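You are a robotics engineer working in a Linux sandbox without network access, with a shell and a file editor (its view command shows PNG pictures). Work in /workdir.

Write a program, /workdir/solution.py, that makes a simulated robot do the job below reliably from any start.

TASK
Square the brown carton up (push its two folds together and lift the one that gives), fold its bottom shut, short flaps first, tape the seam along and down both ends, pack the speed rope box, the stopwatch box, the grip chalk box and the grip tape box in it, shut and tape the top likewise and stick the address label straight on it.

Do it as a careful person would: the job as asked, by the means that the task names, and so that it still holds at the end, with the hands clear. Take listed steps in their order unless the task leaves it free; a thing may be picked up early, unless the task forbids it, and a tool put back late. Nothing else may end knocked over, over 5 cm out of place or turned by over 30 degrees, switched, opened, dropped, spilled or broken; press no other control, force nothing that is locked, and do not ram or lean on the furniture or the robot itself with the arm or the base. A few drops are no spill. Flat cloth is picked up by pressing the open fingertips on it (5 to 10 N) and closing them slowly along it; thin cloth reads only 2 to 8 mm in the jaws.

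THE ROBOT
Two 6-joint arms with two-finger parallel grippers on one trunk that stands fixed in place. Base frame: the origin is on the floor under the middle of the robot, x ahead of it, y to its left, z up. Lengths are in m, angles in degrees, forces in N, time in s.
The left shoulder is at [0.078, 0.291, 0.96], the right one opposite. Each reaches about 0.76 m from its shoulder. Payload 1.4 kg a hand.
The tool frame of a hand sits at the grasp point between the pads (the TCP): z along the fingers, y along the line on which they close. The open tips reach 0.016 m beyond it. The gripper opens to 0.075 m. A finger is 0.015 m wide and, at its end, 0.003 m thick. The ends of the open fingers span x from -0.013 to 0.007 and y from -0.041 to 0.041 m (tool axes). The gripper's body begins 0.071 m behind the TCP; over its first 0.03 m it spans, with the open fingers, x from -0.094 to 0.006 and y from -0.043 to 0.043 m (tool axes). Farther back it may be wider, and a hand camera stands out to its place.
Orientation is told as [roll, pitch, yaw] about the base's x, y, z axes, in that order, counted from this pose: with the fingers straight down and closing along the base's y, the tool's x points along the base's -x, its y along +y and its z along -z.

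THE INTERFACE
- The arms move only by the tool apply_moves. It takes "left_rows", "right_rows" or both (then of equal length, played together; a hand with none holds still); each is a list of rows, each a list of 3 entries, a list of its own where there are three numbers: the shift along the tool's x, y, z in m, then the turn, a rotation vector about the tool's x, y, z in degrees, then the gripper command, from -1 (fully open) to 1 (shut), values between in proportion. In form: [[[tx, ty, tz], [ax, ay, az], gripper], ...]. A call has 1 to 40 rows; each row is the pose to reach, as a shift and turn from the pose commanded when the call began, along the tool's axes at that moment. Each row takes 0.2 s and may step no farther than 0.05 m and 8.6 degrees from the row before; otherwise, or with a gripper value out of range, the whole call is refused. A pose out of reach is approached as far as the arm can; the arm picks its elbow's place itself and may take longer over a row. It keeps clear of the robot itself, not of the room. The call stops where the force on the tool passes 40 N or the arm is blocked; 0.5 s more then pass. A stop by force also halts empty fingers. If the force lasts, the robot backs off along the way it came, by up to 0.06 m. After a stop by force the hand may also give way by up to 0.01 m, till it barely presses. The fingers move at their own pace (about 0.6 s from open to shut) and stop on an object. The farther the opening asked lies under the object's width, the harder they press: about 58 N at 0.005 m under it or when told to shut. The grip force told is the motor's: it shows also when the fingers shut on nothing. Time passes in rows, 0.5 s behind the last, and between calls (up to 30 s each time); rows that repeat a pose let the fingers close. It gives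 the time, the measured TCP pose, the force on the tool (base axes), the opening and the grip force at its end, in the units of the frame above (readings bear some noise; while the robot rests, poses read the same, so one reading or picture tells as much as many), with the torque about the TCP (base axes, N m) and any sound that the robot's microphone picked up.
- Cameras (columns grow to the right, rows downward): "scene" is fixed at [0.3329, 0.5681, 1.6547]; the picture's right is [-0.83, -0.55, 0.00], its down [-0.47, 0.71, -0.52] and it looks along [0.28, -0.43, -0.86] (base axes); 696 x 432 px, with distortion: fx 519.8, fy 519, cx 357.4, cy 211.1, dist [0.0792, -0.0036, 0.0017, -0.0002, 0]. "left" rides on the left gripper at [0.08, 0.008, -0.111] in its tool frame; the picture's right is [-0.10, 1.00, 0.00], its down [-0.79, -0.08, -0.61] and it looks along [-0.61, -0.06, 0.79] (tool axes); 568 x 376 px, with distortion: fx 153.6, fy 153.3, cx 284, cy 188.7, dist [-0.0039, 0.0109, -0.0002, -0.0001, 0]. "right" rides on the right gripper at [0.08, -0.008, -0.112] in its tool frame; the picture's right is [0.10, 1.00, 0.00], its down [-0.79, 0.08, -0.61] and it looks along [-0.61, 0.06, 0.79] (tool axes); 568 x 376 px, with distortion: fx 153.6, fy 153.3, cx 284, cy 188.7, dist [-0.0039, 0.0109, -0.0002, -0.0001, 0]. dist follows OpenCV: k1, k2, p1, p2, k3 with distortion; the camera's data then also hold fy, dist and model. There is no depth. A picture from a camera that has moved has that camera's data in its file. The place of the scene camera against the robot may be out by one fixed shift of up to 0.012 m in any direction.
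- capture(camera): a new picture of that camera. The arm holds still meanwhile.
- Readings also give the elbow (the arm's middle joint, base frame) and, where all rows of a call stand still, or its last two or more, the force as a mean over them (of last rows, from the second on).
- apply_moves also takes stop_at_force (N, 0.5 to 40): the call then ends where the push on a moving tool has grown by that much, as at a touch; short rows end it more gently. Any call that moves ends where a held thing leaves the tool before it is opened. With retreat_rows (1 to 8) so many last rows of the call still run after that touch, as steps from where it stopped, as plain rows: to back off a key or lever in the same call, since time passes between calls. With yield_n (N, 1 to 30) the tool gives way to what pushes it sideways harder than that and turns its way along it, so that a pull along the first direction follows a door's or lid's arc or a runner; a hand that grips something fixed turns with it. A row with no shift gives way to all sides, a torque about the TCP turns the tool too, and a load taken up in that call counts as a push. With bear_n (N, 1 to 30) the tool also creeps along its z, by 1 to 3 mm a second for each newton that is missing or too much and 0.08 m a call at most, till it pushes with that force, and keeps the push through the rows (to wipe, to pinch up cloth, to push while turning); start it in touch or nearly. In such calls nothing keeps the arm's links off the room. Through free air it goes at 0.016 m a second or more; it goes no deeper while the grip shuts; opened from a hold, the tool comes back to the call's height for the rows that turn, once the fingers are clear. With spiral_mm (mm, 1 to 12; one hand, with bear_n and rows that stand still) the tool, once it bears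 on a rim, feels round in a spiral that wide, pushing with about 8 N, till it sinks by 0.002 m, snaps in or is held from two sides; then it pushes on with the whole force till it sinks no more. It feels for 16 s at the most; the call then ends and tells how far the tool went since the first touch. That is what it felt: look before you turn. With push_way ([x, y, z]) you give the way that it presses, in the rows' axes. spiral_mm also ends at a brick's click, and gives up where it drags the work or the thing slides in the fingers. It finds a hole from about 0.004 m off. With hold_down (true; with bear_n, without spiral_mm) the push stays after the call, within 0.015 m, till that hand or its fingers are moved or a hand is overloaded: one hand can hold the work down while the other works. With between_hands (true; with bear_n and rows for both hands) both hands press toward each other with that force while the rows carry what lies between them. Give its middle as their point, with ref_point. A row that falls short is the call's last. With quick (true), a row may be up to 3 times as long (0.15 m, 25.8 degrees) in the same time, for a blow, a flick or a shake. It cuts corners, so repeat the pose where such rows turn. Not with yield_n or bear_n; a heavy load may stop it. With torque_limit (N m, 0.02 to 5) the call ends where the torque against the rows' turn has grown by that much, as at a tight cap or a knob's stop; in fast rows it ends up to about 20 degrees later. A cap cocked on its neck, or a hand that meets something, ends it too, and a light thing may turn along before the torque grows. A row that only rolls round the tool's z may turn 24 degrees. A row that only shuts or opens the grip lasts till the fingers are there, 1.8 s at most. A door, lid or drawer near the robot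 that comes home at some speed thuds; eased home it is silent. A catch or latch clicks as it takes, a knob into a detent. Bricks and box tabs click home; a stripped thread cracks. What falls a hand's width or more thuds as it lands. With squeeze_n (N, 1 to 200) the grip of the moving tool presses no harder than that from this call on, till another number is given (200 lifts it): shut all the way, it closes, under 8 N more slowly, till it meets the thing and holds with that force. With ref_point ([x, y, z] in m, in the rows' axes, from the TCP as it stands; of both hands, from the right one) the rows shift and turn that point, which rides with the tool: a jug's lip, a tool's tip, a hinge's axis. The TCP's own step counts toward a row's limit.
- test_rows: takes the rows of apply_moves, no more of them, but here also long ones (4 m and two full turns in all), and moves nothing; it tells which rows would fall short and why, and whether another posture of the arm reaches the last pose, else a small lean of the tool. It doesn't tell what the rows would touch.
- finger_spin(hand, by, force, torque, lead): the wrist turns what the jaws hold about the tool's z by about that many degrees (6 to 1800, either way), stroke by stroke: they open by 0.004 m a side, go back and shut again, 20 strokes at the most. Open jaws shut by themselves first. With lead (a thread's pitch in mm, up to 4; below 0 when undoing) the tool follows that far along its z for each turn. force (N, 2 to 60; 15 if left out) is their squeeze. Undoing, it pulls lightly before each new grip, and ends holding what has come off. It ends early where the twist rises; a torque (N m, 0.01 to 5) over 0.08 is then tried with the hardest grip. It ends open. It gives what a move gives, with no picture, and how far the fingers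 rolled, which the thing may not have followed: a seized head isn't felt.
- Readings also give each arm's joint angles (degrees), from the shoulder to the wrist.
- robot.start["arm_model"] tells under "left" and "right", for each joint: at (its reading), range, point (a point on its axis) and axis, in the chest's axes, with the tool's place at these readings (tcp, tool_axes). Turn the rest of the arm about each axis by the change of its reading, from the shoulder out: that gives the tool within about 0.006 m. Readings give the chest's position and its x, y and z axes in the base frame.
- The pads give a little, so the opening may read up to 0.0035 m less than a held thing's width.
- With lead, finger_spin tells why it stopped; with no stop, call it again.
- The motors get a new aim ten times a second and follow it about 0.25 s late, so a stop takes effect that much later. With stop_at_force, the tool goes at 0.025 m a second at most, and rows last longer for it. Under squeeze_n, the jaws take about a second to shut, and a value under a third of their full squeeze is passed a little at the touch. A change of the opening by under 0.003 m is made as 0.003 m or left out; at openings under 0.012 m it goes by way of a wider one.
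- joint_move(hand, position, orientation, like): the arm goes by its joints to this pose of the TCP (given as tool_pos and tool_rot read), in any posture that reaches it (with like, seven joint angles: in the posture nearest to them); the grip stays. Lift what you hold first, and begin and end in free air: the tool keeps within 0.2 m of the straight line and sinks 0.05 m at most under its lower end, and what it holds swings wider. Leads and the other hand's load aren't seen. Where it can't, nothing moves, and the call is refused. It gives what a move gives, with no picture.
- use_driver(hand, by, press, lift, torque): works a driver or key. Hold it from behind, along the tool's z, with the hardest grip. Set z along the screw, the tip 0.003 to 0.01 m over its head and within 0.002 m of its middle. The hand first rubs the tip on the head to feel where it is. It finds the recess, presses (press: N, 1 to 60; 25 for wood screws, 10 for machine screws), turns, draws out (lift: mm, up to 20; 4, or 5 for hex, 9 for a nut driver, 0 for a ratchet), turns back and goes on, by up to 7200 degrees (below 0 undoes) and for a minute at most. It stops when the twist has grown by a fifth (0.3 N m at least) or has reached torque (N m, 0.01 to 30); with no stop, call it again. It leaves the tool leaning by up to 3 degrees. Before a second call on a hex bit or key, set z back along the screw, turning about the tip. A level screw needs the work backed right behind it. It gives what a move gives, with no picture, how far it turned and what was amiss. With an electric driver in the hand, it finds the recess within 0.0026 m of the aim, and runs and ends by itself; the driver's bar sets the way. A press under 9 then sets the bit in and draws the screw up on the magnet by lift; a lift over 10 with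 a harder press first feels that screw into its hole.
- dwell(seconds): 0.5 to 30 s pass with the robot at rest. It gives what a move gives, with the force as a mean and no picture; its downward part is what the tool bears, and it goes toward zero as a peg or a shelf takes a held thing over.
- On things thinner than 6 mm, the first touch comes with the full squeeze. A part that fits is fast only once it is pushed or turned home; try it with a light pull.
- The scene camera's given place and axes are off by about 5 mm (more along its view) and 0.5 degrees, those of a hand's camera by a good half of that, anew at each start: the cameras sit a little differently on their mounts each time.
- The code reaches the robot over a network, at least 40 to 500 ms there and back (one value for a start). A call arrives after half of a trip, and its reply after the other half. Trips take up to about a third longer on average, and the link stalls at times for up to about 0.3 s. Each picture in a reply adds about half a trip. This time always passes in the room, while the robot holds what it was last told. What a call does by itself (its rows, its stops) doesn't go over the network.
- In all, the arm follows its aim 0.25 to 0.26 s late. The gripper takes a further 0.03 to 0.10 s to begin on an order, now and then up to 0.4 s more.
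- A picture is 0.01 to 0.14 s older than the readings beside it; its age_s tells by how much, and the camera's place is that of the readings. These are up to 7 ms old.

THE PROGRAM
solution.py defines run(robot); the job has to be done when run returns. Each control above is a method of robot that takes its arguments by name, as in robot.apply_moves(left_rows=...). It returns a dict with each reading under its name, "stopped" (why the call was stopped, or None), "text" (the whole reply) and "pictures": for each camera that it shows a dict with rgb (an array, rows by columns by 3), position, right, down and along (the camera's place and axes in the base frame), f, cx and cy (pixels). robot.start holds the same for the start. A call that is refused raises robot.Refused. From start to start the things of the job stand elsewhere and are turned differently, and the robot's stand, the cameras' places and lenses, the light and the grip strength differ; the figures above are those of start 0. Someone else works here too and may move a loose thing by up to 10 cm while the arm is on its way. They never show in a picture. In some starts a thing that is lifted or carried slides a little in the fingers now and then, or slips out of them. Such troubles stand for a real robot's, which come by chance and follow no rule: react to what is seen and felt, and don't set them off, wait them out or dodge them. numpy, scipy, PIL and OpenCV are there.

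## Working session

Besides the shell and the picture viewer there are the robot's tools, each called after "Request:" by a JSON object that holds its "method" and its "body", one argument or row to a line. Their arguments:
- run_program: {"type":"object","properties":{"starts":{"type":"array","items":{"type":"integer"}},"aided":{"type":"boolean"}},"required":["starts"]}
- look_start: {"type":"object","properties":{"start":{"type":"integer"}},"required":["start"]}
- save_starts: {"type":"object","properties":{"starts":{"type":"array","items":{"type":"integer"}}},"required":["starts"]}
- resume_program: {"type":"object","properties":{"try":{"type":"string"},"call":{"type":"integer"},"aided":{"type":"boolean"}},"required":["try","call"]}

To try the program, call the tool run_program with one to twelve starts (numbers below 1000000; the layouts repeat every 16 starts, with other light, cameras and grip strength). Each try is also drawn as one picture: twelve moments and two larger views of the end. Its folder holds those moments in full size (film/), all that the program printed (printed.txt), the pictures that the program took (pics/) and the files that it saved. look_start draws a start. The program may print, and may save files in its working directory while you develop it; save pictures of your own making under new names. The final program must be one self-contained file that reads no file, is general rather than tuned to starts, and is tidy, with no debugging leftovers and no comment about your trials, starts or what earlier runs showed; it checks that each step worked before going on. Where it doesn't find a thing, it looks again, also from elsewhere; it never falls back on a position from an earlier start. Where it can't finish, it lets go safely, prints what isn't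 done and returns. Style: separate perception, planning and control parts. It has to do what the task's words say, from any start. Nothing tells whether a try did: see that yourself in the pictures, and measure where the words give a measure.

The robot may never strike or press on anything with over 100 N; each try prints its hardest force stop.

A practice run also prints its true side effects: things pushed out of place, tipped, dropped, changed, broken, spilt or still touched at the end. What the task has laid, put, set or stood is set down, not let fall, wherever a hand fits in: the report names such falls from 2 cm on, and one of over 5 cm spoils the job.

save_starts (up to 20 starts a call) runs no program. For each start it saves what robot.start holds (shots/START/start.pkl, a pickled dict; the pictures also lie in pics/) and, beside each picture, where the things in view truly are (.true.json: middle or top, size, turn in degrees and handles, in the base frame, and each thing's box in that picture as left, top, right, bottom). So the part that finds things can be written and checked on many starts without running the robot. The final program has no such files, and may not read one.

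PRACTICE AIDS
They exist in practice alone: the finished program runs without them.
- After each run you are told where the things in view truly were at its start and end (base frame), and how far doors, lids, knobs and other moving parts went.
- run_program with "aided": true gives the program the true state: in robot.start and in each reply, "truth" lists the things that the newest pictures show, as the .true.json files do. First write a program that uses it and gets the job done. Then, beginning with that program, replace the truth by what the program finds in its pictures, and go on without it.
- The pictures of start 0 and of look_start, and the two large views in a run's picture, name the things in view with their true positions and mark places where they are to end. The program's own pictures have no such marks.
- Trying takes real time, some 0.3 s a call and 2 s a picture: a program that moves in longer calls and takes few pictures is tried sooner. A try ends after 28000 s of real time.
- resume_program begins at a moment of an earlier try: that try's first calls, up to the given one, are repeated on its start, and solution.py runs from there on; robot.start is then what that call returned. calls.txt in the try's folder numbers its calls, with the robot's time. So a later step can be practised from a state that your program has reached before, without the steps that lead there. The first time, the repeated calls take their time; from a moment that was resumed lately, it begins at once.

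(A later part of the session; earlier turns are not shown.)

Request:
{"method": "run_program", "body": {
  "starts": [4,8,9,11,12,13,14,15],
  "aided": true
}}

```text
start 4: the program ran to its end; ended at 1978 s after 827 calls; force stops 1, the hardest at 40 N; side effects: none; picture: runs/103_start4/film.png
truly, at the start (base frame, m): brown carton middle [0.519, -0.117, 0.724], turned -96.0 degrees; speed rope box middle [0.462, 0.234, 0.738], turned -10.0 degrees; brown carton inside top [0.477, -0.112, 0.8], turned -96.0 degrees; stopwatch box middle [0.499, 0.11, 0.734], turned 5.0 degrees; grip chalk box middle [0.677, 0.211, 0.738], turned -171.0 degrees; grip tape box middle [0.669, 0.11, 0.737], turned -22.0 degrees; address label middle [0.768, -0.39, 0.795], turned -82.0 degrees; red tape gun middle [0.551, -0.494, 0.749], turned 6.0 degrees; brown carton right bottom flap middle [0.42, -0.283, 0.726], turned to -0.0 degrees (shut 90.0, open 0.0); game ball middle [0.455, -0.815, 0.733], turned 90.0 degrees; brown carton back bottom flap middle [0.418, -0.257, 0.733], turned to 0.0 degrees (shut 90.0, open 0.0); brown carton back wall middle [0.504, -0.266, 0.733], turned to 178.0 degrees (shut 90.0, open 0.0); bearing clip middle [0.455, -0.879, 0.729], turned -90.0 degrees; rod grip middle [0.545, -0.842, 0.73], turned -32.0 degrees; brown carton back top flap middle [0.59, -0.275, 0.733], turned to 0.0 degrees (shut 90.0, open 0.0)
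truly, at the end (base frame, m): brown carton middle [0.454, -0.126, 0.772], turned 166.0 degrees; address label middle [0.465, -0.092, 0.822], turned -106.0 degrees; red tape gun middle [0.553, -0.498, 0.749], turned 6.0 degrees; brown carton front top flap middle [0.463, -0.089, 0.82], turned to 90.2 degrees (shut 90.0, open 0.0); brown carton left top flap middle [0.534, -0.066, 0.816], turned to 89.9 degrees (shut 90.0, open 0.0); brown carton right top flap middle [0.41, -0.037, 0.816], turned to 89.9 degrees (shut 90.0, open 0.0); brown carton back top flap middle [0.48, -0.014, 0.82], turned to 90.2 degrees (shut 90.0, open 0.0); brown carton left wall middle [0.571, -0.075, 0.772], turned to 89.8 degrees (shut 90.0, open 0.0); brown carton right wall middle [0.373, -0.028, 0.772], turned to 89.8 degrees (shut 90.0, open 0.0)
truly, parts that move: brown carton right bottom flap turns from 90 (shut) to 0 (open) degrees: -0 at the start, -0 to 134.9 on the way, 89.7 at the end; brown carton back bottom flap turns from 90 (shut) to 0 (open) degrees: 0 at the start, -10.4 to 90.3 on the way, 90 at the end; brown carton back wall turns from 90 (shut) to 0 (open) degrees: 178 at the start, 45 to 178 on the way, 90.2 at the end; brown carton back top flap turns from 90 (shut) to 0 (open) degrees: 0 at the start, -121.9 to 90.3 on the way, 90.2 at the end; brown carton front bottom flap turns from 90 (shut) to 0 (open) degrees: 0 at the start, -9.8 to 90.3 on the way, 90 at the end; brown carton left bottom flap turns from 90 (shut) to 0 (open) degrees: 0 at the start, 0 to 130 on the way, 89.7 at the end; brown carton left wall turns from 90 (shut) to 0 (open) degrees: 2 at the start, 2 to 135 on the way, 89.8 at the end; brown carton front top flap turns from 90 (shut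) to 0 (open) degrees: 0 at the start, -118.6 to 90.3 on the way, 90.2 at the end
While trying to square the carton up: stopped in row 4 (right hand): the force on the tool passed its limit at 40 N (the readings are from after the stop); the commanded pose is now the measured one
While trying to tape the seam: the right hand cannot reach [0.623, -0.122, 1.131]
While trying to tape the seam: the right hand cannot reach [0.633, -0.123, 1.132]
While trying to move the grip chalk box: the fingers did not get hold of the grip chalk box
While trying to move the grip chalk box: the grip chalk box has been moved
While trying to tape the seam: stopped in row 9 (left hand): the held thing left the tool; the commanded pose is now the measured one
DONE

start 8: the program ran to its end; ended at 506 s after 226 calls; force stops 0; side effects: pp carton back bottom is still touched; picture: runs/103_start8/film.png
truly, at the start (base frame, m): brown carton middle [0.39, 0.089, 0.724], turned -19.0 degrees; speed rope box middle [0.444, 0.363, 0.738], turned 121.0 degrees; brown carton inside top [0.377, 0.049, 0.8], turned -19.0 degrees; stopwatch box middle [0.288, 0.41, 0.734], turned 177.0 degrees; grip chalk box middle [0.266, 0.265, 0.738], turned -44.0 degrees; grip tape box middle [0.566, 0.263, 0.737], turned -171.0 degrees; address label middle [0.589, -0.187, 0.795], turned -101.0 degrees; red tape gun middle [0.516, -0.394, 0.749], turned 14.0 degrees; brown carton left top flap middle [0.393, 0.175, 0.73], turned to 0.0 degrees (shut 90.0, open 0.0); brown carton front top flap middle [0.418, 0.171, 0.724], turned to 0.0 degrees (shut 90.0, open 0.0); game ball middle [0.305, -0.665, 0.733], turned 90.0 degrees; rod grip middle [0.395, -0.692, 0.73], turned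 -32.0 degrees; brown carton left wall middle [0.367, 0.097, 0.73], turned to 2.0 degrees (shut 90.0, open 0.0); label feeder middle [0.629, -0.195, 0.757], turned -101.0 degrees; bearing clip middle [0.305, -0.729, 0.729], turned -90.0 degrees; striker rod middle [0.49, -0.742, 0.763], turned 90.0 degrees
truly, at the end (base frame, m): brown carton middle [0.381, -0.147, 0.846], turned -92.0 degrees; speed rope box middle [0.443, 0.428, 0.738], turned -1.0 degrees; stopwatch box middle [0.288, 0.41, 0.734], turned 177.0 degrees; grip chalk box middle [0.266, 0.265, 0.738], turned -44.0 degrees; grip tape box middle [0.566, 0.263, 0.737], turned -171.0 degrees; brown carton back bottom flap middle [0.52, -0.081, 0.932], turned to -1.3 degrees (shut 90.0, open 0.0); brown carton back wall middle [0.519, -0.081, 0.846], turned to 62.1 degrees (shut 90.0, open 0.0); brown carton right bottom flap middle [0.448, -0.216, 0.928], turned to -0.2 degrees (shut 90.0, open 0.0); brown carton left bottom flap middle [0.455, -0.017, 0.928], turned to 7.1 degrees (shut 90.0, open 0.0); brown carton front bottom flap middle [0.381, -0.147, 0.932], turned to 0.3 degrees (shut 90.0, open 0.0); brown carton right wall middle [0.448, -0.216, 0.846], turned to 117.9 degrees (shut 90.0, open 0.0); brown carton left wall middle [0.452, -0.013, 0.846], turned to 117.9 degrees (shut 90.0, open 0.0); brown carton back top flap middle [0.519, -0.081, 0.76], turned to 0.3 degrees (shut 90.0, open 0.0); brown carton right top flap middle [0.448, -0.215, 0.764], turned to 0.7 degrees (shut 90.0, open 0.0); brown carton left top flap middle [0.453, -0.013, 0.764], turned to 0.3 degrees (shut 90.0, open 0.0); label feeder middle [0.629, -0.195, 0.757], turned -101.0 degrees
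truly, parts that move: brown carton left top flap turns from 90 (shut) to 0 (open) degrees: 0 at the start, 0 to 0.4 on the way, 0.3 at the end; brown carton front top flap turns from 90 (shut) to 0 (open) degrees: 0 at the start, 0 to 0.3 on the way, 0.2 at the end; brown carton left wall turns from 90 (shut) to 0 (open) degrees: 2 at the start, 2 to 135 on the way, 117.9 at the end; brown carton back top flap turns from 90 (shut) to 0 (open) degrees: 0 at the start, -0.1 to 1.5 on the way, 0.3 at the end; brown carton left bottom flap turns from 90 (shut) to 0 (open) degrees: 0 at the start, 0 to 21.5 on the way, 7.1 at the end; brown carton back bottom flap turns from 90 (shut) to 0 (open) degrees: 0 at the start, -12.1 to 1 on the way, -1.3 at the end; brown carton front bottom flap turns from 90 (shut) to 0 (open) degrees: 0 at the start, 0 to 0.3 on the way, 0.3 at the end; brown carton back wall turns from 90 (shut) to 0 (open) degrees: 178 at the start, 45 to 178 on the way, 62.1 at the end
STOPPED could not fold a short flap

start 9: the program ran to its end; ended at 583 s after 273 calls; force stops 0; side effects: pp carton back bottom is still touched; pp watch is still touched; picture: runs/103_start9/film.png
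truly, at the start (base frame, m): brown carton middle [0.385, 0.005, 0.724], turned -90.0 degrees; speed rope box middle [0.447, 0.346, 0.738], turned 101.0 degrees; brown carton inside top [0.343, 0.005, 0.8], turned -90.0 degrees; stopwatch box middle [0.315, 0.2, 0.734], turned 3.0 degrees; grip chalk box middle [0.476, 0.181, 0.738], turned 15.0 degrees; grip tape box middle [0.598, 0.126, 0.737], turned -85.0 degrees; address label middle [0.586, -0.26, 0.795], turned -90.0 degrees; red tape gun middle [0.414, -0.426, 0.749], turned 10.0 degrees; brown carton left bottom flap middle [0.303, 0.03, 0.73], turned to 0.0 degrees (shut 90.0, open 0.0); brown carton left wall middle [0.385, 0.03, 0.73], turned to 2.0 degrees (shut 90.0, open 0.0); brown carton front bottom flap middle [0.299, 0.005, 0.724], turned to 0.0 degrees (shut 90.0, open 0.0); brown carton left top flap middle [0.467, 0.03, 0.73], turned to 0.0 degrees (shut 90.0, open 0.0); brown carton front top flap middle [0.471, 0.005, 0.724], turned to 0.0 degrees (shut 90.0, open 0.0); brown carton right bottom flap middle [0.303, -0.17, 0.726], turned to -0.0 degrees (shut 90.0, open 0.0); game ball middle [0.305, -0.715, 0.733], turned 90.0 degrees; brown carton right wall middle [0.385, -0.17, 0.726], turned to 2.0 degrees (shut 90.0, open 0.0)
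truly, at the end (base frame, m): brown carton middle [0.404, -0.114, 0.846], turned -95.0 degrees; speed rope box middle [0.441, 0.383, 0.738], turned 0.0 degrees; stopwatch box middle [0.485, -0.004, 0.993], turned -95.0 degrees; grip chalk box middle [0.344, 0.292, 0.738], turned 0.0 degrees; grip tape box middle [0.598, 0.126, 0.737], turned -85.0 degrees; brown carton back bottom flap middle [0.554, -0.096, 0.93], turned to 5.1 degrees (shut 90.0, open 0.0); brown carton left bottom flap middle [0.49, -0.004, 0.927], turned to 0.5 degrees (shut 90.0, open 0.0); brown carton right bottom flap middle [0.473, -0.207, 0.927], turned to -1.0 degrees (shut 90.0, open 0.0); brown carton back wall middle [0.556, -0.096, 0.844], turned to 78.1 degrees (shut 90.0, open 0.0); brown carton left wall middle [0.488, -0.004, 0.845], turned to 101.9 degrees (shut 90.0, open 0.0); brown carton front bottom flap middle [0.405, -0.114, 0.932], turned to 0.0 degrees (shut 90.0, open 0.0); brown carton right wall middle [0.472, -0.207, 0.845], turned to 101.9 degrees (shut 90.0, open 0.0); brown carton back top flap middle [0.552, -0.096, 0.758], turned to 4.6 degrees (shut 90.0, open 0.0); brown carton left top flap middle [0.487, -0.003, 0.762], turned to -1.4 degrees (shut 90.0, open 0.0); brown carton right top flap middle [0.47, -0.206, 0.762], turned to 0.1 degrees (shut 90.0, open 0.0); brown carton front top flap middle [0.404, -0.114, 0.76], turned to 1.7 degrees (shut 90.0, open 0.0)
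truly, parts that move: brown carton left bottom flap turns from 90 (shut) to 0 (open) degrees: 0 at the start, -1 to 3.6 on the way, 0.5 at the end; brown carton left wall turns from 90 (shut) to 0 (open) degrees: 2 at the start, 2 to 135 on the way, 101.9 at the end; brown carton front bottom flap turns from 90 (shut) to 0 (open) degrees: 0 at the start, 0 to 0 on the way, 0 at the end; brown carton left top flap turns from 90 (shut) to 0 (open) degrees: 0 at the start, -3 to 0 on the way, -1.4 at the end; brown carton front top flap turns from 90 (shut) to 0 (open) degrees: 0 at the start, 0 to 2.7 on the way, 1.7 at the end; brown carton right bottom flap turns from 90 (shut) to 0 (open) degrees: -0 at the start, -1 to -0 on the way, -1 at the end; brown carton right wall turns from 90 (shut) to 0 (open) degrees: 2 at the start, 2 to 135 on the way, 101.9 at the end; brown carton back wall turns from 90 (shut) to 0 (open) degrees: 178 at the start, 45 to 178 on the way, 78.1 at the end
While trying to move the stopwatch box: a pose was out of reach
While trying to move the stopwatch box: a pose was out of reach
While trying to move the stopwatch box: a pose was out of reach
STOPPED could not fold a short flap

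start 11: the program ran to its end; ended at 2635 s after 1040 calls; force stops 0; side effects: pp label is still touched; picture: runs/103_start11/film.png
truly, at the start (base frame, m): brown carton middle [0.441, 0.006, 0.724], turned -88.0 degrees; speed rope box middle [0.506, 0.332, 0.738], turned 135.0 degrees; brown carton inside top [0.399, 0.004, 0.8], turned -88.0 degrees; stopwatch box middle [0.53, 0.17, 0.735], turned -103.0 degrees; grip chalk box middle [0.704, 0.21, 0.738], turned 110.0 degrees; grip tape box middle [0.709, -0.061, 0.737], turned -12.0 degrees; address label middle [0.737, -0.268, 0.795], turned -71.0 degrees; brown carton back bottom flap middle [0.361, -0.148, 0.733], turned to 0.0 degrees (shut 90.0, open 0.0); brown carton right bottom flap middle [0.366, -0.173, 0.726], turned to -0.0 degrees (shut 90.0, open 0.0); brown carton front bottom flap middle [0.355, 0.002, 0.724], turned to 0.0 degrees (shut 90.0, open 0.0); brown carton back wall middle [0.447, -0.144, 0.733], turned to 178.0 degrees (shut 90.0, open 0.0); brown carton left bottom flap middle [0.358, 0.027, 0.73], turned to 0.0 degrees (shut 90.0, open 0.0); brown carton right wall middle [0.448, -0.17, 0.726], turned to 2.0 degrees (shut 90.0, open 0.0); brown carton left wall middle [0.44, 0.031, 0.73], turned to 2.0 degrees (shut 90.0, open 0.0); brown carton back top flap middle [0.534, -0.141, 0.733], turned to 0.0 degrees (shut 90.0, open 0.0); brown carton right top flap middle [0.531, -0.166, 0.726], turned to -0.0 degrees (shut 90.0, open 0.0)
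truly, at the end (base frame, m): brown carton middle [0.484, -0.121, 0.772], turned 151.0 degrees; address label middle [0.425, -0.157, 0.828], turned 166.0 degrees; brown carton front top flap middle [0.503, -0.088, 0.82], turned to 90.2 degrees (shut 90.0, open 0.0); brown carton back top flap middle [0.54, -0.02, 0.82], turned to 90.2 degrees (shut 90.0, open 0.0); brown carton right top flap middle [0.466, -0.023, 0.816], turned to 89.9 degrees (shut 90.0, open 0.0); brown carton back wall middle [0.558, 0.013, 0.772], turned to 90.1 degrees (shut 90.0, open 0.0); brown carton left top flap middle [0.577, -0.085, 0.816], turned to 89.9 degrees (shut 90.0, open 0.0); brown carton right wall middle [0.432, -0.005, 0.772], turned to 89.9 degrees (shut 90.0, open 0.0); brown carton left wall middle [0.611, -0.103, 0.772], turned to 89.9 degrees (shut 90.0, open 0.0); red tape gun middle [0.523, -0.427, 0.749], turned 5.0 degrees; carton leaflet middle [0.874, 0.131, 0.853], turned -90.0 degrees; label feeder middle [0.775, -0.255, 0.757], turned -71.0 degrees
truly, parts that move: brown carton back bottom flap turns from 90 (shut) to 0 (open) degrees: 0 at the start, -13.9 to 90.3 on the way, 90 at the end; brown carton right bottom flap turns from 90 (shut) to 0 (open) degrees: -0 at the start, -0.1 to 137.7 on the way, 89.7 at the end; brown carton front bottom flap turns from 90 (shut) to 0 (open) degrees: 0 at the start, -9.9 to 90.3 on the way, 90 at the end; brown carton back wall turns from 90 (shut) to 0 (open) degrees: 178 at the start, 45 to 178 on the way, 90.1 at the end; brown carton left bottom flap turns from 90 (shut) to 0 (open) degrees: 0 at the start, 0 to 130.2 on the way, 89.7 at the end; brown carton right wall turns from 90 (shut) to 0 (open) degrees: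 2 at the start, 2 to 135 on the way, 89.9 at the end; brown carton left wall turns from 90 (shut) to 0 (open) degrees: 2 at the start, 2 to 135 on the way, 89.9 at the end; brown carton back top flap turns from 90 (shut) to 0 (open) degrees: 0 at the start, -124.6 to 90.3 on the way, 90.2 at the end
While trying to square the carton up: stopped in row 20 (right hand): the held thing left the tool; the commanded pose is now the measured one
While trying to move the grip chalk box: stopped in row 6 (left hand): the held thing left the tool; the commanded pose is now the measured one
While trying to move the grip chalk box: a pose was out of reach
While trying to move the grip tape box: a pose was out of reach
While trying to move the grip tape box: the right hand cannot reach [0.706, -0.071, 0.775]
While trying to move the stopwatch box: the stopwatch box has been moved
While trying to tape the seam: stopped in row 9 (left hand): the held thing left the tool; the commanded pose is now the measured one
While trying to move the carton: stopped in row 15 (right hand): the arm was blocked; the commanded pose is now the measured one
While trying to lay the label on: a pose was out of reach
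While trying to lay the label on: a pose was out of reach
While trying to lay the label on: the address label has slipped out of the fingers
While trying to lay the label on: the label feeder has been moved
While trying to lay the label on: the label feeder has been moved
STOPPED could not lay the label on

start 12: the program ran to its end; ended at 1529 s after 647 calls; force stops 0; side effects: none; picture: runs/103_start12/film.png
truly, at the start (base frame, m): brown carton middle [0.404, -0.101, 0.724], turned -85.0 degrees; speed rope box middle [0.399, 0.189, 0.738], turned -15.0 degrees; brown carton inside top [0.362, -0.105, 0.8], turned -85.0 degrees; stopwatch box middle [0.326, 0.07, 0.734], turned 14.0 degrees; grip chalk box middle [0.511, 0.079, 0.738], turned 163.0 degrees; grip tape box middle [0.606, -0.246, 0.738], turned -134.0 degrees; address label middle [0.67, -0.438, 0.795], turned -81.0 degrees; brown carton back bottom flap middle [0.33, -0.258, 0.733], turned to 0.0 degrees (shut 90.0, open 0.0); brown carton right bottom flap middle [0.336, -0.283, 0.726], turned to -0.0 degrees (shut 90.0, open 0.0); brown carton back wall middle [0.416, -0.251, 0.733], turned to 178.0 degrees (shut 90.0, open 0.0); brown carton front bottom flap middle [0.318, -0.108, 0.724], turned to 0.0 degrees (shut 90.0, open 0.0); brown carton left bottom flap middle [0.32, -0.083, 0.73], turned to 0.0 degrees (shut 90.0, open 0.0); brown carton left wall middle [0.402, -0.076, 0.73], turned to 2.0 degrees (shut 90.0, open 0.0); brown carton back top flap middle [0.502, -0.244, 0.733], turned to 0.0 degrees (shut 90.0, open 0.0); brown carton front top flap middle [0.49, -0.095, 0.724], turned to 0.0 degrees (shut 90.0, open 0.0); brown carton left top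 flap middle [0.484, -0.07, 0.73], turned to 0.0 degrees (shut 90.0, open 0.0)
truly, at the end (base frame, m): brown carton middle [0.458, -0.087, 0.772], turned -83.0 degrees; speed rope box middle [0.329, -0.08, 0.747], turned 97.0 degrees; brown carton inside top [0.382, -0.096, 0.73], turned -83.0 degrees; stopwatch box middle [0.413, -0.086, 0.742], turned 7.0 degrees; grip chalk box middle [0.39, -0.02, 0.747], turned -173.0 degrees; grip tape box middle [0.416, -0.153, 0.746], turned -165.0 degrees; address label middle [0.67, -0.438, 0.795], turned -81.0 degrees; brown carton right top flap middle [0.394, -0.198, 0.854], turned to -1.2 degrees (shut 90.0, open 0.0); brown carton left top flap middle [0.372, -0.016, 0.848], turned to 33.1 degrees (shut 90.0, open 0.0); brown carton front top flap middle [0.492, -0.083, 0.836], turned to -64.8 degrees (shut 90.0, open 0.0); brown carton back top flap middle [0.271, -0.109, 0.836], turned to -64.9 degrees (shut 90.0, open 0.0); brown carton back wall middle [0.305, -0.105, 0.772], turned to 90.2 degrees (shut 90.0, open 0.0); brown carton right wall middle [0.393, -0.197, 0.772], turned to 89.8 degrees (shut 90.0, open 0.0); brown carton left wall middle [0.369, 0.005, 0.772], turned to 89.8 degrees (shut 90.0, open 0.0); brown carton front bottom flap middle [0.42, -0.091, 0.724], turned to 90.0 degrees (shut 90.0, open 0.0); brown carton right bottom flap middle [0.389, -0.159, 0.727], turned to 89.7 degrees (shut 90.0, open 0.0)
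truly, parts that move: brown carton back bottom flap turns from 90 (shut) to 0 (open) degrees: 0 at the start, -15 to 90.3 on the way, 90 at the end; brown carton right bottom flap turns from 90 (shut) to 0 (open) degrees: -0 at the start, -0 to 135.1 on the way, 89.7 at the end; brown carton back wall turns from 90 (shut) to 0 (open) degrees: 178 at the start, 45 to 178 on the way, 90.2 at the end; brown carton front bottom flap turns from 90 (shut) to 0 (open) degrees: 0 at the start, -11.4 to 90.3 on the way, 90 at the end; brown carton left bottom flap turns from 90 (shut) to 0 (open) degrees: 0 at the start, 0 to 129.8 on the way, 89.7 at the end; brown carton left wall turns from 90 (shut) to 0 (open) degrees: 2 at the start, 2 to 135 on the way, 89.8 at the end; brown carton back top flap turns from 90 (shut) to 0 (open) degrees: 0 at the start, -124.8 to 1.5 on the way, -64.9 at the end; brown carton front top flap turns from 90 (shut) to 0 (open) degrees: 0 at the start, -124 to 3.2 on the way, -64.8 at the end
While trying to square the carton up: stopped in row 12 (left hand): the arm was blocked; the commanded pose is now the measured one
While trying to pack the grip tape box: the fingers met something
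While trying to move the grip tape box: the grip tape box has been moved
While trying to move the carton: the right hand cannot reach [0.389, -0.205, 0.931]
While trying to move the carton: the right hand cannot reach [0.39, -0.205, 0.931]
While trying to move the carton: the right hand cannot reach [0.39, -0.205, 0.931]
While trying to move the carton: the right hand cannot reach [0.39, -0.205, 0.931]
While trying to move the carton: the right hand cannot reach [0.39, -0.205, 0.931]
STOPPED could not move the carton

start 13: the program ran to its end; ended at 531 s after 232 calls; force stops 0; side effects: pp carton back bottom is still touched; picture: runs/103_start13/film.png
truly, at the start (base frame, m): brown carton middle [0.402, 0.04, 0.724], turned -74.0 degrees; speed rope box middle [0.36, 0.389, 0.738], turned -102.0 degrees; brown carton inside top [0.361, 0.029, 0.8], turned -74.0 degrees; stopwatch box middle [0.279, 0.241, 0.734], turned -53.0 degrees; grip chalk box middle [0.454, 0.314, 0.738], turned -107.0 degrees; grip tape box middle [0.518, 0.232, 0.737], turned 2.0 degrees; address label middle [0.62, -0.181, 0.795], turned -97.0 degrees; brown carton back bottom flap middle [0.359, -0.128, 0.733], turned to 0.0 degrees (shut 90.0, open 0.0); brown carton front bottom flap middle [0.319, 0.017, 0.724], turned to 0.0 degrees (shut 90.0, open 0.0); brown carton back wall middle [0.443, -0.104, 0.733], turned to 178.0 degrees (shut 90.0, open 0.0); brown carton left bottom flap middle [0.315, 0.042, 0.73], turned to 0.0 degrees (shut 90.0, open 0.0); brown carton left wall middle [0.395, 0.064, 0.73], turned to 2.0 degrees (shut 90.0, open 0.0); brown carton back top flap middle [0.526, -0.08, 0.733], turned to 0.0 degrees (shut 90.0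, open 0.0); brown carton front top flap middle [0.485, 0.064, 0.724], turned to 0.0 degrees (shut 90.0, open 0.0); brown carton left top flap middle [0.474, 0.087, 0.73], turned to 0.0 degrees (shut 90.0, open 0.0); red tape gun middle [0.467, -0.393, 0.749], turned 18.0 degrees
truly, at the end (base frame, m): brown carton middle [0.423, -0.16, 0.847], turned -89.0 degrees; speed rope box middle [0.36, 0.389, 0.738], turned -102.0 degrees; brown carton inside top [0.5, -0.158, 0.888], turned -89.0 degrees; grip chalk box middle [0.454, 0.314, 0.738], turned -107.0 degrees; grip tape box middle [0.516, 0.392, 0.737], turned 2.0 degrees; address label middle [0.62, -0.181, 0.795], turned -97.0 degrees; brown carton back bottom flap middle [0.538, -0.059, 0.931], turned to 2.4 degrees (shut 90.0, open 0.0); brown carton left bottom flap middle [0.479, -0.008, 0.927], turned to 0.3 degrees (shut 90.0, open 0.0); brown carton back wall middle [0.538, -0.06, 0.845], turned to 49.2 degrees (shut 90.0, open 0.0); brown carton right bottom flap middle [0.484, -0.211, 0.929], turned to -0.0 degrees (shut 90.0, open 0.0); brown carton front bottom flap middle [0.424, -0.159, 0.933], turned to 0.4 degrees (shut 90.0, open 0.0); brown carton left wall middle [0.478, -0.008, 0.845], turned to 130.8 degrees (shut 90.0, open 0.0); brown carton right wall middle [0.483, -0.211, 0.846], turned to 130.8 degrees (shut 90.0, open 0.0); brown carton back top flap middle [0.538, -0.06, 0.758], turned to -1.0 degrees (shut 90.0, open 0.0); brown carton left top flap middle [0.477, -0.009, 0.763], turned to -0.1 degrees (shut 90.0, open 0.0); brown carton right top flap middle [0.481, -0.211, 0.764], turned to 1.1 degrees (shut 90.0, open 0.0)
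truly, parts that move: brown carton back bottom flap turns from 90 (shut) to 0 (open) degrees: 0 at the start, -14.6 to 2.4 on the way, 2.4 at the end; brown carton front bottom flap turns from 90 (shut) to 0 (open) degrees: 0 at the start, 0 to 0.4 on the way, 0.4 at the end; brown carton back wall turns from 90 (shut) to 0 (open) degrees: 178 at the start, 45 to 178 on the way, 49.2 at the end; brown carton left bottom flap turns from 90 (shut) to 0 (open) degrees: 0 at the start, 0 to 15 on the way, 0.3 at the end; brown carton left wall turns from 90 (shut) to 0 (open) degrees: 2 at the start, 2 to 135 on the way, 130.8 at the end; brown carton back top flap turns from 90 (shut) to 0 (open) degrees: 0 at the start, -1 to 3.5 on the way, -1 at the end; brown carton front top flap turns from 90 (shut) to 0 (open) degrees: 0 at the start, -0.1 to 0 on the way, -0 at the end; brown carton left top flap turns from 90 (shut) to 0 (open) degrees: 0 at the start, -0.1 to 0 on the way, -0.1 at the end
STOPPED could not fold a short flap

start 14: the program ran to its end; ended at 2265 s after 904 calls; force stops 0; side effects: none; picture: runs/103_start14/film.png
truly, at the start (base frame, m): speed rope box middle [0.452, 0.237, 0.738], turned 102.0 degrees; brown carton inside top [0.511, -0.134, 0.8], turned -120.0 degrees; stopwatch box middle [0.707, 0.259, 0.734], turned 60.0 degrees; grip chalk box middle [0.615, 0.142, 0.738], turned 45.0 degrees; grip tape box middle [0.742, 0.14, 0.737], turned -109.0 degrees; address label middle [0.802, -0.301, 0.795], turned -109.0 degrees; brown carton back bottom flap middle [0.398, -0.242, 0.733], turned to 0.0 degrees (shut 90.0, open 0.0); brown carton right bottom flap middle [0.389, -0.266, 0.726], turned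 to -0.0 degrees (shut 90.0, open 0.0); brown carton front bottom flap middle [0.473, -0.112, 0.724], turned to 0.0 degrees (shut 90.0, open 0.0); brown carton left bottom flap middle [0.489, -0.092, 0.73], turned to 0.0 degrees (shut 90.0, open 0.0); brown carton back wall middle [0.473, -0.285, 0.733], turned to 178.0 degrees (shut 90.0, open 0.0); brown carton left wall middle [0.56, -0.133, 0.73], turned to 2.0 degrees (shut 90.0, open 0.0); brown carton back top flap middle [0.548, -0.328, 0.733], turned to 0.0 degrees (shut 90.0, open 0.0); brown carton front top flap middle [0.623, -0.198, 0.724], turned to 0.0 degrees (shut 90.0, open 0.0); brown carton left top flap middle [0.632, -0.174, 0.73], turned to 0.0 degrees (shut 90.0, open 0.0)
truly, at the end (base frame, m): brown carton middle [0.475, -0.11, 0.772], turned 169.0 degrees; address label middle [0.484, -0.073, 0.822], turned -102.0 degrees; red tape gun middle [0.545, -0.495, 0.749], turned 10.0 degrees; brown carton front top flap middle [0.482, -0.073, 0.82], turned to 90.3 degrees (shut 90.0, open 0.0); brown carton right top flap middle [0.426, -0.023, 0.816], turned to 89.9 degrees (shut 90.0, open 0.0); brown carton left top flap middle [0.552, -0.047, 0.816], turned to 89.9 degrees (shut 90.0, open 0.0); brown carton back wall middle [0.503, 0.041, 0.772], turned to 90.1 degrees (shut 90.0, open 0.0); brown carton right wall middle [0.389, -0.016, 0.772], turned to 89.9 degrees (shut 90.0, open 0.0)
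truly, parts that move: brown carton back bottom flap turns from 90 (shut) to 0 (open) degrees: 0 at the start, -12.9 to 90.3 on the way, 90 at the end; brown carton right bottom flap turns from 90 (shut) to 0 (open) degrees: -0 at the start, -0 to 133.8 on the way, 89.7 at the end; brown carton front bottom flap turns from 90 (shut) to 0 (open) degrees: 0 at the start, -9.8 to 90.3 on the way, 90 at the end; brown carton left bottom flap turns from 90 (shut) to 0 (open) degrees: 0 at the start, 0 to 132.7 on the way, 89.7 at the end; brown carton back wall turns from 90 (shut) to 0 (open) degrees: 178 at the start, 45 to 178 on the way, 90.1 at the end; brown carton left wall turns from 90 (shut) to 0 (open) degrees: 2 at the start, 2 to 135 on the way, 89.9 at the end; brown carton back top flap turns from 90 (shut) to 0 (open) degrees: 0 at the start, -129.4 to 90.3 on the way, 90.2 at the end; brown carton front top flap turns from 90 (shut) to 0 (open) degrees: 0 at the start, -124.5 to 90.3 on the way, 90.3 at the end
While trying to move the speed rope box: the fingers did not get hold of the speed rope box
While trying to move the speed rope box: the speed rope box has been moved
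While trying to tape the seam: stopped in row 9 (left hand): the held thing left the tool; the commanded pose is now the measured one
DONE

start 15: the program ran to its end; ended at 1983 s after 785 calls; force stops 0; side effects: pp label is still touched; picture: runs/103_start15/film.png
truly, at the start (base frame, m): brown carton middle [0.488, -0.127, 0.724], turned -91.0 degrees; speed rope box middle [0.411, 0.294, 0.738], turned 156.0 degrees; brown carton inside top [0.446, -0.126, 0.8], turned -91.0 degrees; stopwatch box middle [0.414, 0.172, 0.734], turned 153.0 degrees; grip chalk box middle [0.531, 0.101, 0.74], turned -50.0 degrees; grip tape box middle [0.661, 0.208, 0.737], turned -159.0 degrees; address label middle [0.706, -0.279, 0.795], turned -99.0 degrees; brown carton left bottom flap middle [0.406, -0.1, 0.73], turned to 0.0 degrees (shut 90.0, open 0.0); brown carton back bottom flap middle [0.398, -0.275, 0.733], turned to 0.0 degrees (shut 90.0, open 0.0); brown carton left wall middle [0.488, -0.102, 0.73], turned to 2.0 degrees (shut 90.0, open 0.0); brown carton front bottom flap middle [0.402, -0.125, 0.724], turned to 0.0 degrees (shut 90.0, open 0.0); red tape gun middle [0.501, -0.509, 0.749], turned 22.0 degrees; brown carton left top flap middle [0.571, -0.104, 0.73], turned to 0.0 degrees (shut 90.0, open 0.0); brown carton back wall middle [0.484, -0.277, 0.733], turned to 178.0 degrees (shut 90.0, open 0.0); brown carton front top flap middle [0.574, -0.129, 0.724], turned to 0.0 degrees (shut 90.0, open 0.0); game ball middle [0.405, -0.765, 0.733], turned 90.0 degrees
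truly, at the end (base frame, m): brown carton middle [0.475, -0.106, 0.772], turned 168.0 degrees; address label middle [0.547, -0.155, 0.909], turned -163.0 degrees; brown carton front top flap middle [0.483, -0.069, 0.82], turned to 90.3 degrees (shut 90.0, open 0.0); brown carton left top flap middle [0.553, -0.044, 0.816], turned to 90.0 degrees (shut 90.0, open 0.0); brown carton back top flap middle [0.499, 0.007, 0.82], turned to 90.3 degrees (shut 90.0, open 0.0); brown carton right top flap middle [0.429, -0.018, 0.816], turned to 90.0 degrees (shut 90.0, open 0.0); brown carton left wall middle [0.591, -0.052, 0.772], turned to 89.9 degrees (shut 90.0, open 0.0); brown carton right wall middle [0.391, -0.01, 0.772], turned to 89.9 degrees (shut 90.0, open 0.0); brown carton back wall middle [0.507, 0.044, 0.772], turned to 90.1 degrees (shut 90.0, open 0.0); label feeder middle [0.746, -0.285, 0.757], turned -99.0 degrees; red tape gun middle [0.501, -0.51, 0.749], turned 22.0 degrees; carton leaflet middle [0.869, 0.016, 0.853], turned -92.0 degrees
truly, parts that move: brown carton left bottom flap turns from 90 (shut) to 0 (open) degrees: 0 at the start, 0 to 130.2 on the way, 89.7 at the end; brown carton back bottom flap turns from 90 (shut) to 0 (open) degrees: 0 at the start, -12.5 to 90.3 on the way, 90 at the end; brown carton left wall turns from 90 (shut) to 0 (open) degrees: 2 at the start, 2 to 135 on the way, 89.9 at the end; brown carton front bottom flap turns from 90 (shut) to 0 (open) degrees: 0 at the start, -10.6 to 90.3 on the way, 90 at the end; brown carton left top flap turns from 90 (shut) to 0 (open) degrees: 0 at the start, 0 to 126.2 on the way, 90 at the end; brown carton back wall turns from 90 (shut) to 0 (open) degrees: 178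 at the start, 45 to 178 on the way, 90.1 at the end; brown carton front top flap turns from 90 (shut) to 0 (open) degrees: 0 at the start, -124.6 to 90.3 on the way, 90.3 at the end; brown carton back top flap turns from 90 (shut) to 0 (open) degrees: 0 at the start, -127.5 to 90.3 on the way, 90.3 at the end
While trying to tape the seam: stopped in row 9 (left hand): the held thing left the tool; the commanded pose is now the measured one
While trying to lay the label on: the address label has slipped out of the fingers
STOPPED the label is not straight
```

```bash
cd /workdir/dev; cat tr.sh m.sh; for k in 8 13; do echo == $k; sed -n '/stand_on_its_head/,$p' ../runs/103_start$k/trace.txt | cut -c1-170 | head -24; done
```

```text
#!/bin/bash
# tr.sh run [first last]: compact trace
d=$(ls -d /workdir/runs/${1}*/ | tail -1)
grep -v "PRINT While" $d/trace.txt | sed -E 's/ zz1.0//g; s/([^0-9])0\.([0-9]{3})/\1.\2/g; s/-0\b/0/g; s/ [0-9.]+s *$//; s/ t0//; s/(grip |speed | box)//g; s/\[.stopped.*//; s/; the commanded.*//; s/ +/ /g; s/apply_moves None //' | awk -v a=${2:-0} -v b=${3:-99999} '{s=$0; sub(/^[ ~!]*/,"",s); n=s+0; if(n>0)m=n} m>=a && m<=b' | cut -c1-150
#!/bin/bash
# m.sh first last [run]: moves between these calls
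d=$(ls -d /workdir/runs/${3:-}*/ | tail -1)
awk -v a=$1 -v b=$2 '$1>=a && $1<=b' $d/moves.txt | sed -E 's/ [0-9]+s ([a-z_]{1,7})[a-z_]*:/ \1:/; s/\[ +/[/g; s/ +/ /g; s/ w0\.0//g; s/ (bw|rw)=[-0-9]+//g; s/ [a-z]{3}=-?[01]\b//g; s/lag//g; s/, /,/g; s/([^0-9])0\.([0-9]{1,3})/\1.\2/g' | cut -c1-170
== 8
 148 336s stand_on_its_head
    ~159 carton 2v NOT FOUND 0.6s true (0.434,-0.038,0.847) y-90 zz1.0 sh70 up[-0 1 0 0]
159 372s fold_bottom
 159 372s crease_short_flap left
    ~180 carton 2v NOT FOUND 0.7s true (0.435,-0.093,0.846) y-90 zz1.0 sh108 up[-0 -1 10 0]
 180 414s crease_short_flap left
    ~203 carton 2v NOT FOUND 0.7s true (0.437,-0.098,0.846) y-89 zz1.0 sh114 up[-0 -2 9 0]
 203 459s crease_short_flap left
    ~226 carton 2v NOT FOUND 0.6s true (0.442,-0.103,0.846) y-90 zz1.0 sh118 up[-0 -1 7 0]
 226 FAILED in fold_bottom: could not fold a short flap
   PRINT STOPPED could not fold a short flap
== 13
 148 347s stand_on_its_head
    ~159 carton 2v NOT FOUND 0.6s true (0.445,-0.040,0.846) y-90 zz1.0 sh71 up[-0 -0 0 0]
159 380s fold_bottom
 159 380s crease_short_flap left
    ~184 carton 2v NOT FOUND 0.6s true (0.463,-0.110,0.846) y-90 zz1.0 sh120 up[-0 1 1 0]
 184 431s crease_short_flap left
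    ~208 carton 2v NOT FOUND 0.7s true (0.457,-0.095,0.846) y-90 zz1.0 sh105 up[-0 1 5 0]
 208 480s crease_short_flap left
    ~232 carton 2v NOT FOUND 0.6s true (0.472,-0.124,0.846) y-90 zz1.0 sh131 up[-0 2 0 0]
 232 FAILED in fold_bottom: could not fold a short flap
   PRINT STOPPED could not fold a short flap
```

```bash
cd /workdir/dev; ./m.sh 156 181 103_start13; echo; ./m.sh 156 177 103_start8; echo; n=$(grep -m1 "crease_short_flap left" ../runs/103_start14/trace.txt | awk '{print $1}'); ./m.sh $((n-1)) $((n+16)) 103_start14
```

```text
156 stand_o:291 r [4 -2 -1] F[1 0 -3] w3.1 | [.378,-.004,.846] y-88 t90 lw=71
157 stand_o:292 l [-6 4 -6] F[-1 1 0] | [.378,-.004,.846] y-89 t90 lw=71
160 crease_:353 l [0 -2 6] F[0 0 1] | [.379,-.004,.846] y-89 t90 lw=71
161 crease_:354 l [0 1 3] F[0 1 1] | [.379,-.004,.846] y-89 t90 lw=71
162 crease_:355 l [1 -2 3] F[0 0 0] | [.379,-.004,.846] y-89 t90 lw=71
163 crease_:355 l [2 1 1] F[0 0 1] | [.379,-.004,.846] y-89 t90 lw=71
164 crease_:355 l [-3 -1 0] F[0 0 0] | [.379,-.004,.846] y-89 t90 lw=71
165 swing:328 l [0 -1 6] F[0 -2 0] r [5 -5 -1] F[0 1 -2] w3.1 | [.373,-.066,.846] y-88 t90 lbf=12 lw=95
166 swing:328 l [1 -10 10] F[1 -4 -1] r [2 -1 -1] F[0 2 -3] w3.1 | [.378,-.082,.846] y-89 t90 lbf=15 lw=100
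167 swing:328 l [0 -20 16] F[1 -6 -1] r [2 0 0] F[0 3 -3] w3.1 | [.378,-.083,.846] y-89 t90 lbf=15 lw=100
168 swing:328 l [0 -23 17] F[1 -8 -3] r [-1 1 -1] F[1 4 -4] w3.1 | [.38,-.086,.846] y-89 t90 lbf=15 lw=100
169 swing:328 l [5 -27 24] F[1 -8 -2] r [0 1 -1] F[1 5 -4] w3.1 | [.381,-.088,.846] y-89 t90 lbf=15 lw=101
170 ease_of:351 l [5 -8 8] F[1 -1 1] r [-1 4 -1] F[1 2 -5] w3.1 | [.388,-.108,.846] y-89 t90 lbf=5 lw=109
171 crease_:360 l [-1 1 4] F[0 1 1] | [.381,-.08,.846] y-89 t90 lbf=2 lw=98
172 swing:328 l [5 2 8] F[0 -1 0] r [-1 1 -1] F[1 3 -4] w3.1 | [.391,-.116,.846] y-89 t90 lbf=4 lw=112
173 swing:328 l [5 -4 8] F[0 -1 0] r [-1 3 -1] F[1 2 -5] w3.1 | [.395,-.124,.846] y-89 t90 lbf=4 lw=116
174 swing:328 l [8 -6 10] F[0 0 0] r [-2 4 0] F[1 2 -5] w3.1 | [.397,-.128,.846] y-89 t90 lbf=4 lw=118
175 swing:328 l [5 -7 1] F[1 -1 -4] r [-2 4 0] F[1 1 -5] w3.1 | [.404,-.139,.846] y-89 t90 lbf=4 lw=122
176 swing:328 l [1 -5 -14] F[1 -2 -8] r [-3 5 -1] F[1 1 -6] w3.1 | [.408,-.145,.846] y-89 t90 lbf=4 lw=125
177 swing:328 l [-1 -5 -14] F[1 -1 -10] r [-4 5 -1] F[0 0 -6] w3.3 | [.408,-.145,.846] y-89 t90 lbf=4 lw=125
178 swing:328 l [-2 -7 -15] F[1 0 -12] r [-4 5 -1] F[0 -2 -5] w3.3 | [.409,-.145,.846] y-89 t90 lbf=4 lw=125
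179 swing:328 l [2 -32 12] F[0 0 -9] r [-6 12 -1] F[0 -1 -7] w3.1 | [.411,-.15,.846] y-90 t90 lbf=3 lw=125
180 ease_of:351 l [1 -2 5] F[0 -1 0] r [-5 2 -1] F[0 1 -4] w3.1 | [.406,-.136,.846] y-89 t90 lbf=2 lw=120
181 crease_:363 l [0 -3 6] F[0 0 1] | [.406,-.136,.846] y-89 t90 lw=120

156 stand_o:291 r [2 -2 -4] F[1 0 -4] w3.0 | [.373,-.021,.847] y-91 t90 lw=70
157 stand_o:292 l [2 1 5] F[0 1 1] | [.373,-.021,.847] y-91 t90 lw=70
160 crease_:353 l [0 -3 2] F[0 -1 0] | [.373,-.021,.847] y-91 t90 lw=70
161 crease_:354 l [1 0 6] F[0 1 1] | [.373,-.021,.847] y-91 t90 lw=70
162 crease_:355 l [-1 -2 3] F[0 0 0] | [.373,-.021,.847] y-91 t90 lw=70
163 crease_:355 l [1 1 2] F[0 0 0] | [.373,-.021,.847] y-91 t90 lw=70
164 crease_:355 l [-3 -1 -2] F[0 -1 -1] | [.373,-.021,.847] y-91 t90 lw=70
165 swing:328 l [-1 -1 0] F[0 -3 -1] r [3 -5 -4] F[1 2 -3] w3.0 | [.363,-.081,.847] y-91 t90 lbf=11 lw=93
166 swing:328 l [-3 -10 3] F[0 -5 -3] r [3 -4 -4] F[1 2 -4] w3.0 | [.364,-.091,.846] y-91 t90 lbf=16 lw=96
167 swing:328 l [-2 -15 4] F[0 -7 -3] r [3 -5 -4] F[1 3 -3] w3.0 | [.365,-.091,.846] y-91 t90 lbf=17 lw=96
168 swing:328 l [-1 -15 3] F[1 -8 -5] r [2 -5 -4] F[1 4 -3] w3.0 | [.364,-.091,.846] y-91 t90 lbf=19 lw=96
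169 swing:328 l [0 -17 8] F[1 -9 -6] r [2 -4 -4] F[0 5 -3] w3.0 | [.364,-.091,.846] y-91 t90 lbf=21 lw=96
170 swing:328 l [4 -25 21] F[0 -10 -4] r [2 -5 -4] F[0 6 -3] w3.0 | [.365,-.091,.846] y-91 t90 lbf=22 lw=96
171 ease_of:351 l [4 -10 5] F[1 -2 0] r [1 -1 -3] F[1 1 -5] w3.0 | [.365,-.091,.846] y-91 t90 lbf=16 lw=96
172 crease_:360 l [-1 -2 4] F[0 0 1] | [.365,-.085,.846] y-91 t90 lbf=9 lw=94
173 swing:328 l [6 -14 13] F[1 -5 -1] r [2 -4 -4] F[1 2 -4] w3.0 | [.367,-.108,.846] y-91 t90 lbf=12 lw=103
174 swing:328 l [10 -17 16] F[1 -5 -2] r [2 -5 -4] F[1 2 -4] w3.2 | [.368,-.116,.846] y-91 t90 lbf=12 lw=106
175 swing:328 l [14 -23 20] F[2 -5 -2] r [1 -2 -4] F[1 2 -4] w3.5 | [.369,-.12,.846] y-91 t90 lbf=12 lw=107
176 ease_of:351 l [11 -20 11] F[2 -5 -1] r [0 3 -3] F[1 2 -6] w3.5 | [.371,-.126,.846] y-91 t90 lbf=11 lw=108
177 crease_:363 l [1 -2 4] F[0 0 0] | [.371,-.125,.846] y-91 t90 lbf=11 lw=108

153 crease_:353 l [-1 -3 4] F[0 -1 -1] | [.378,-.028,.847] y-89 t90 lw=75
154 crease_:354 l [1 1 3] F[0 1 1] | [.378,-.028,.847] y-89 t90 lw=75
155 crease_:355 l [1 -2 3] F[0 -1 0] | [.378,-.028,.847] y-89 t90 lw=75
156 crease_:355 l [1 1 2] F[0 1 1] | [.378,-.028,.847] y-89 t90 lw=75
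157 crease_:355 l [0 -2 1] F[0 0 0] | [.378,-.028,.847] y-89 t90 lw=75
158 swing:328 l [0 -1 2] F[0 -2 0] r [2 -4 -5] F[1 2 -3] w3.0 | [.375,-.081,.847] y-89 t90 lbf=12 lw=95
159 swing:328 l [-3 -13 7] F[0 -4 -1] r [0 -1 -5] F[1 3 -4] w3.0 | [.379,-.094,.845] y-89 t90 lbf=14 lw=100
160 swing:328 l [-1 -18 12] F[0 -6 -2] r [0 -2 -5] F[1 3 -4] w3.0 | [.38,-.099,.844] y-89 t89 lbf=14 lw=102
161 swing:328 l [7 -20 19] F[1 -7 -2] r [-1 -1 -5] F[0 5 -4] w3.0 | [.382,-.103,.844] y-90 t89 lbf=14 lw=103
162 swing:328 l [12 -28 29] F[1 -9 -2] r [-1 -1 -5] F[0 5 -4] w3.0 | [.382,-.104,.844] y-90 t89 lbf=14 lw=104
163 ease_of:351 l [9 -12 13] F[1 -2 1] r [-2 2 -5] F[1 2 -5] w3.0 | [.385,-.112,.845] y-90 t90 lbf=7 lw=107
164 crease_:360 l [-2 -3 5] F[0 -1 0] | [.379,-.088,.846] y-90 t90 lbf=3 lw=98
165 swing:328 l [9 -2 11] F[1 -1 0] r [-2 -2 -6] F[0 2 -4] w3.0 | [.391,-.126,.846] y-89 t90 lbf=4 lw=113
166 swing:328 l [10 -8 13] F[1 -2 0] r [-2 -1 -4] F[0 1 -4] w3.0 | [.394,-.133,.846] y-89 t90 lbf=4 lw=116
167 swing:328 l [7 -8 2] F[1 -2 -3] r [-3 1 -4] F[0 1 -5] w3.0 | [.399,-.142,.846] y-89 t90 lbf=3 lw=120
168 swing:328 l [5 -7 2] F[1 -2 -3] r [-3 1 -4] F[0 1 -5] w3.0 | [.408,-.155,.846] y-90 t90 lbf=2 lw=126
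```

```bash
cd /workdir/dev; for d in ../runs/10[123]_start*; do n=$(grep -m1 "crease_short_flap left" $d/trace.txt | awk '{print $1}'); [ -z "$n" ] && continue; echo -n "$(basename $d) x$(grep -c 'crease_short_flap left' $d/trace.txt) x$(grep -c 'crease_short_flap right' $d/trace.txt): "; awk -v a=$n '$1>a && $1<a+12' $d/moves.txt | grep -E "swing|crease" | sed -E 's/.*(crease|swing).*\| \[([^]]*)\](.*)/\3/; s/ y-?[0-9]+ t[0-9]+//; s/ (bw|rw|bbf|fbf|rbf)=[-0-9]+//g; s/ lbf=/ /; s/ lw=/\//' | uniq | head -7 | tr -d '\n'; echo; done; diff <(sed -n '/^def crease_short_flap/,/^def press_top/p' /tmp/src_ctx13/40_skills.py) <(sed -n '/^def crease_short_flap/,/^def press_top/p' src/40_skills.py)
```

```text
101_start0 x2 x1:  0/73 12/91 16/101 18/101 19/101 19/102 8/94
101_start1 x1 x1:  1/77 12/77 17/77 29/79 37/81 40/81 41/81
102_start10 x1 x1:  0/76 12/81 20/81 31/82 42/83 45/84 22/84
102_start2 x1 x1:  0/77 12/92 17/96 19/96 23/96 26/96 28/96
102_start4 x1 x1:  0/84 12/89 21/96 26/96 29/96 40/95 53/93
102_start5 x1 x1:  0/78 12/89 17/95 20/95 24/95 28/95 34/94
102_start6 x1 x1:  0/71 11/92 16/93 20/94 26/94 30/94 43/94
102_start7 x2 x1:  0/72 11/92 17/96 18/96 20/96 23/96 26/96
102_start9 x1 x1:  0/78 12/78 17/78 27/78 36/80 39/80 41/81
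103_start11 x2 x1:  0/69 10/94 12/99 12/101 12/102 12/110 4/98
103_start12 x1 x1:  0/82 13/82 21/82 31/82 43/84 21/83
103_start13 x3 x0:  0/71 12/95 15/100 15/101
103_start14 x2 x1:  0/75 12/95 14/100 14/102 14/103 14/104
103_start15 x1 x1:  0/75 12/76 19/76 28/77 34/79 37/80 40/80
103_start4 x1 x1:  0/74 12/82 22/88 37/88 48/88 22/87 41/90
103_start8 x3 x0:  0/70 11/93 16/96 17/96 19/96 21/96 22/96
103_start9 x3 x0:  -0/67 4/67 4/68 2/92 2/93 2/94 2/95
```

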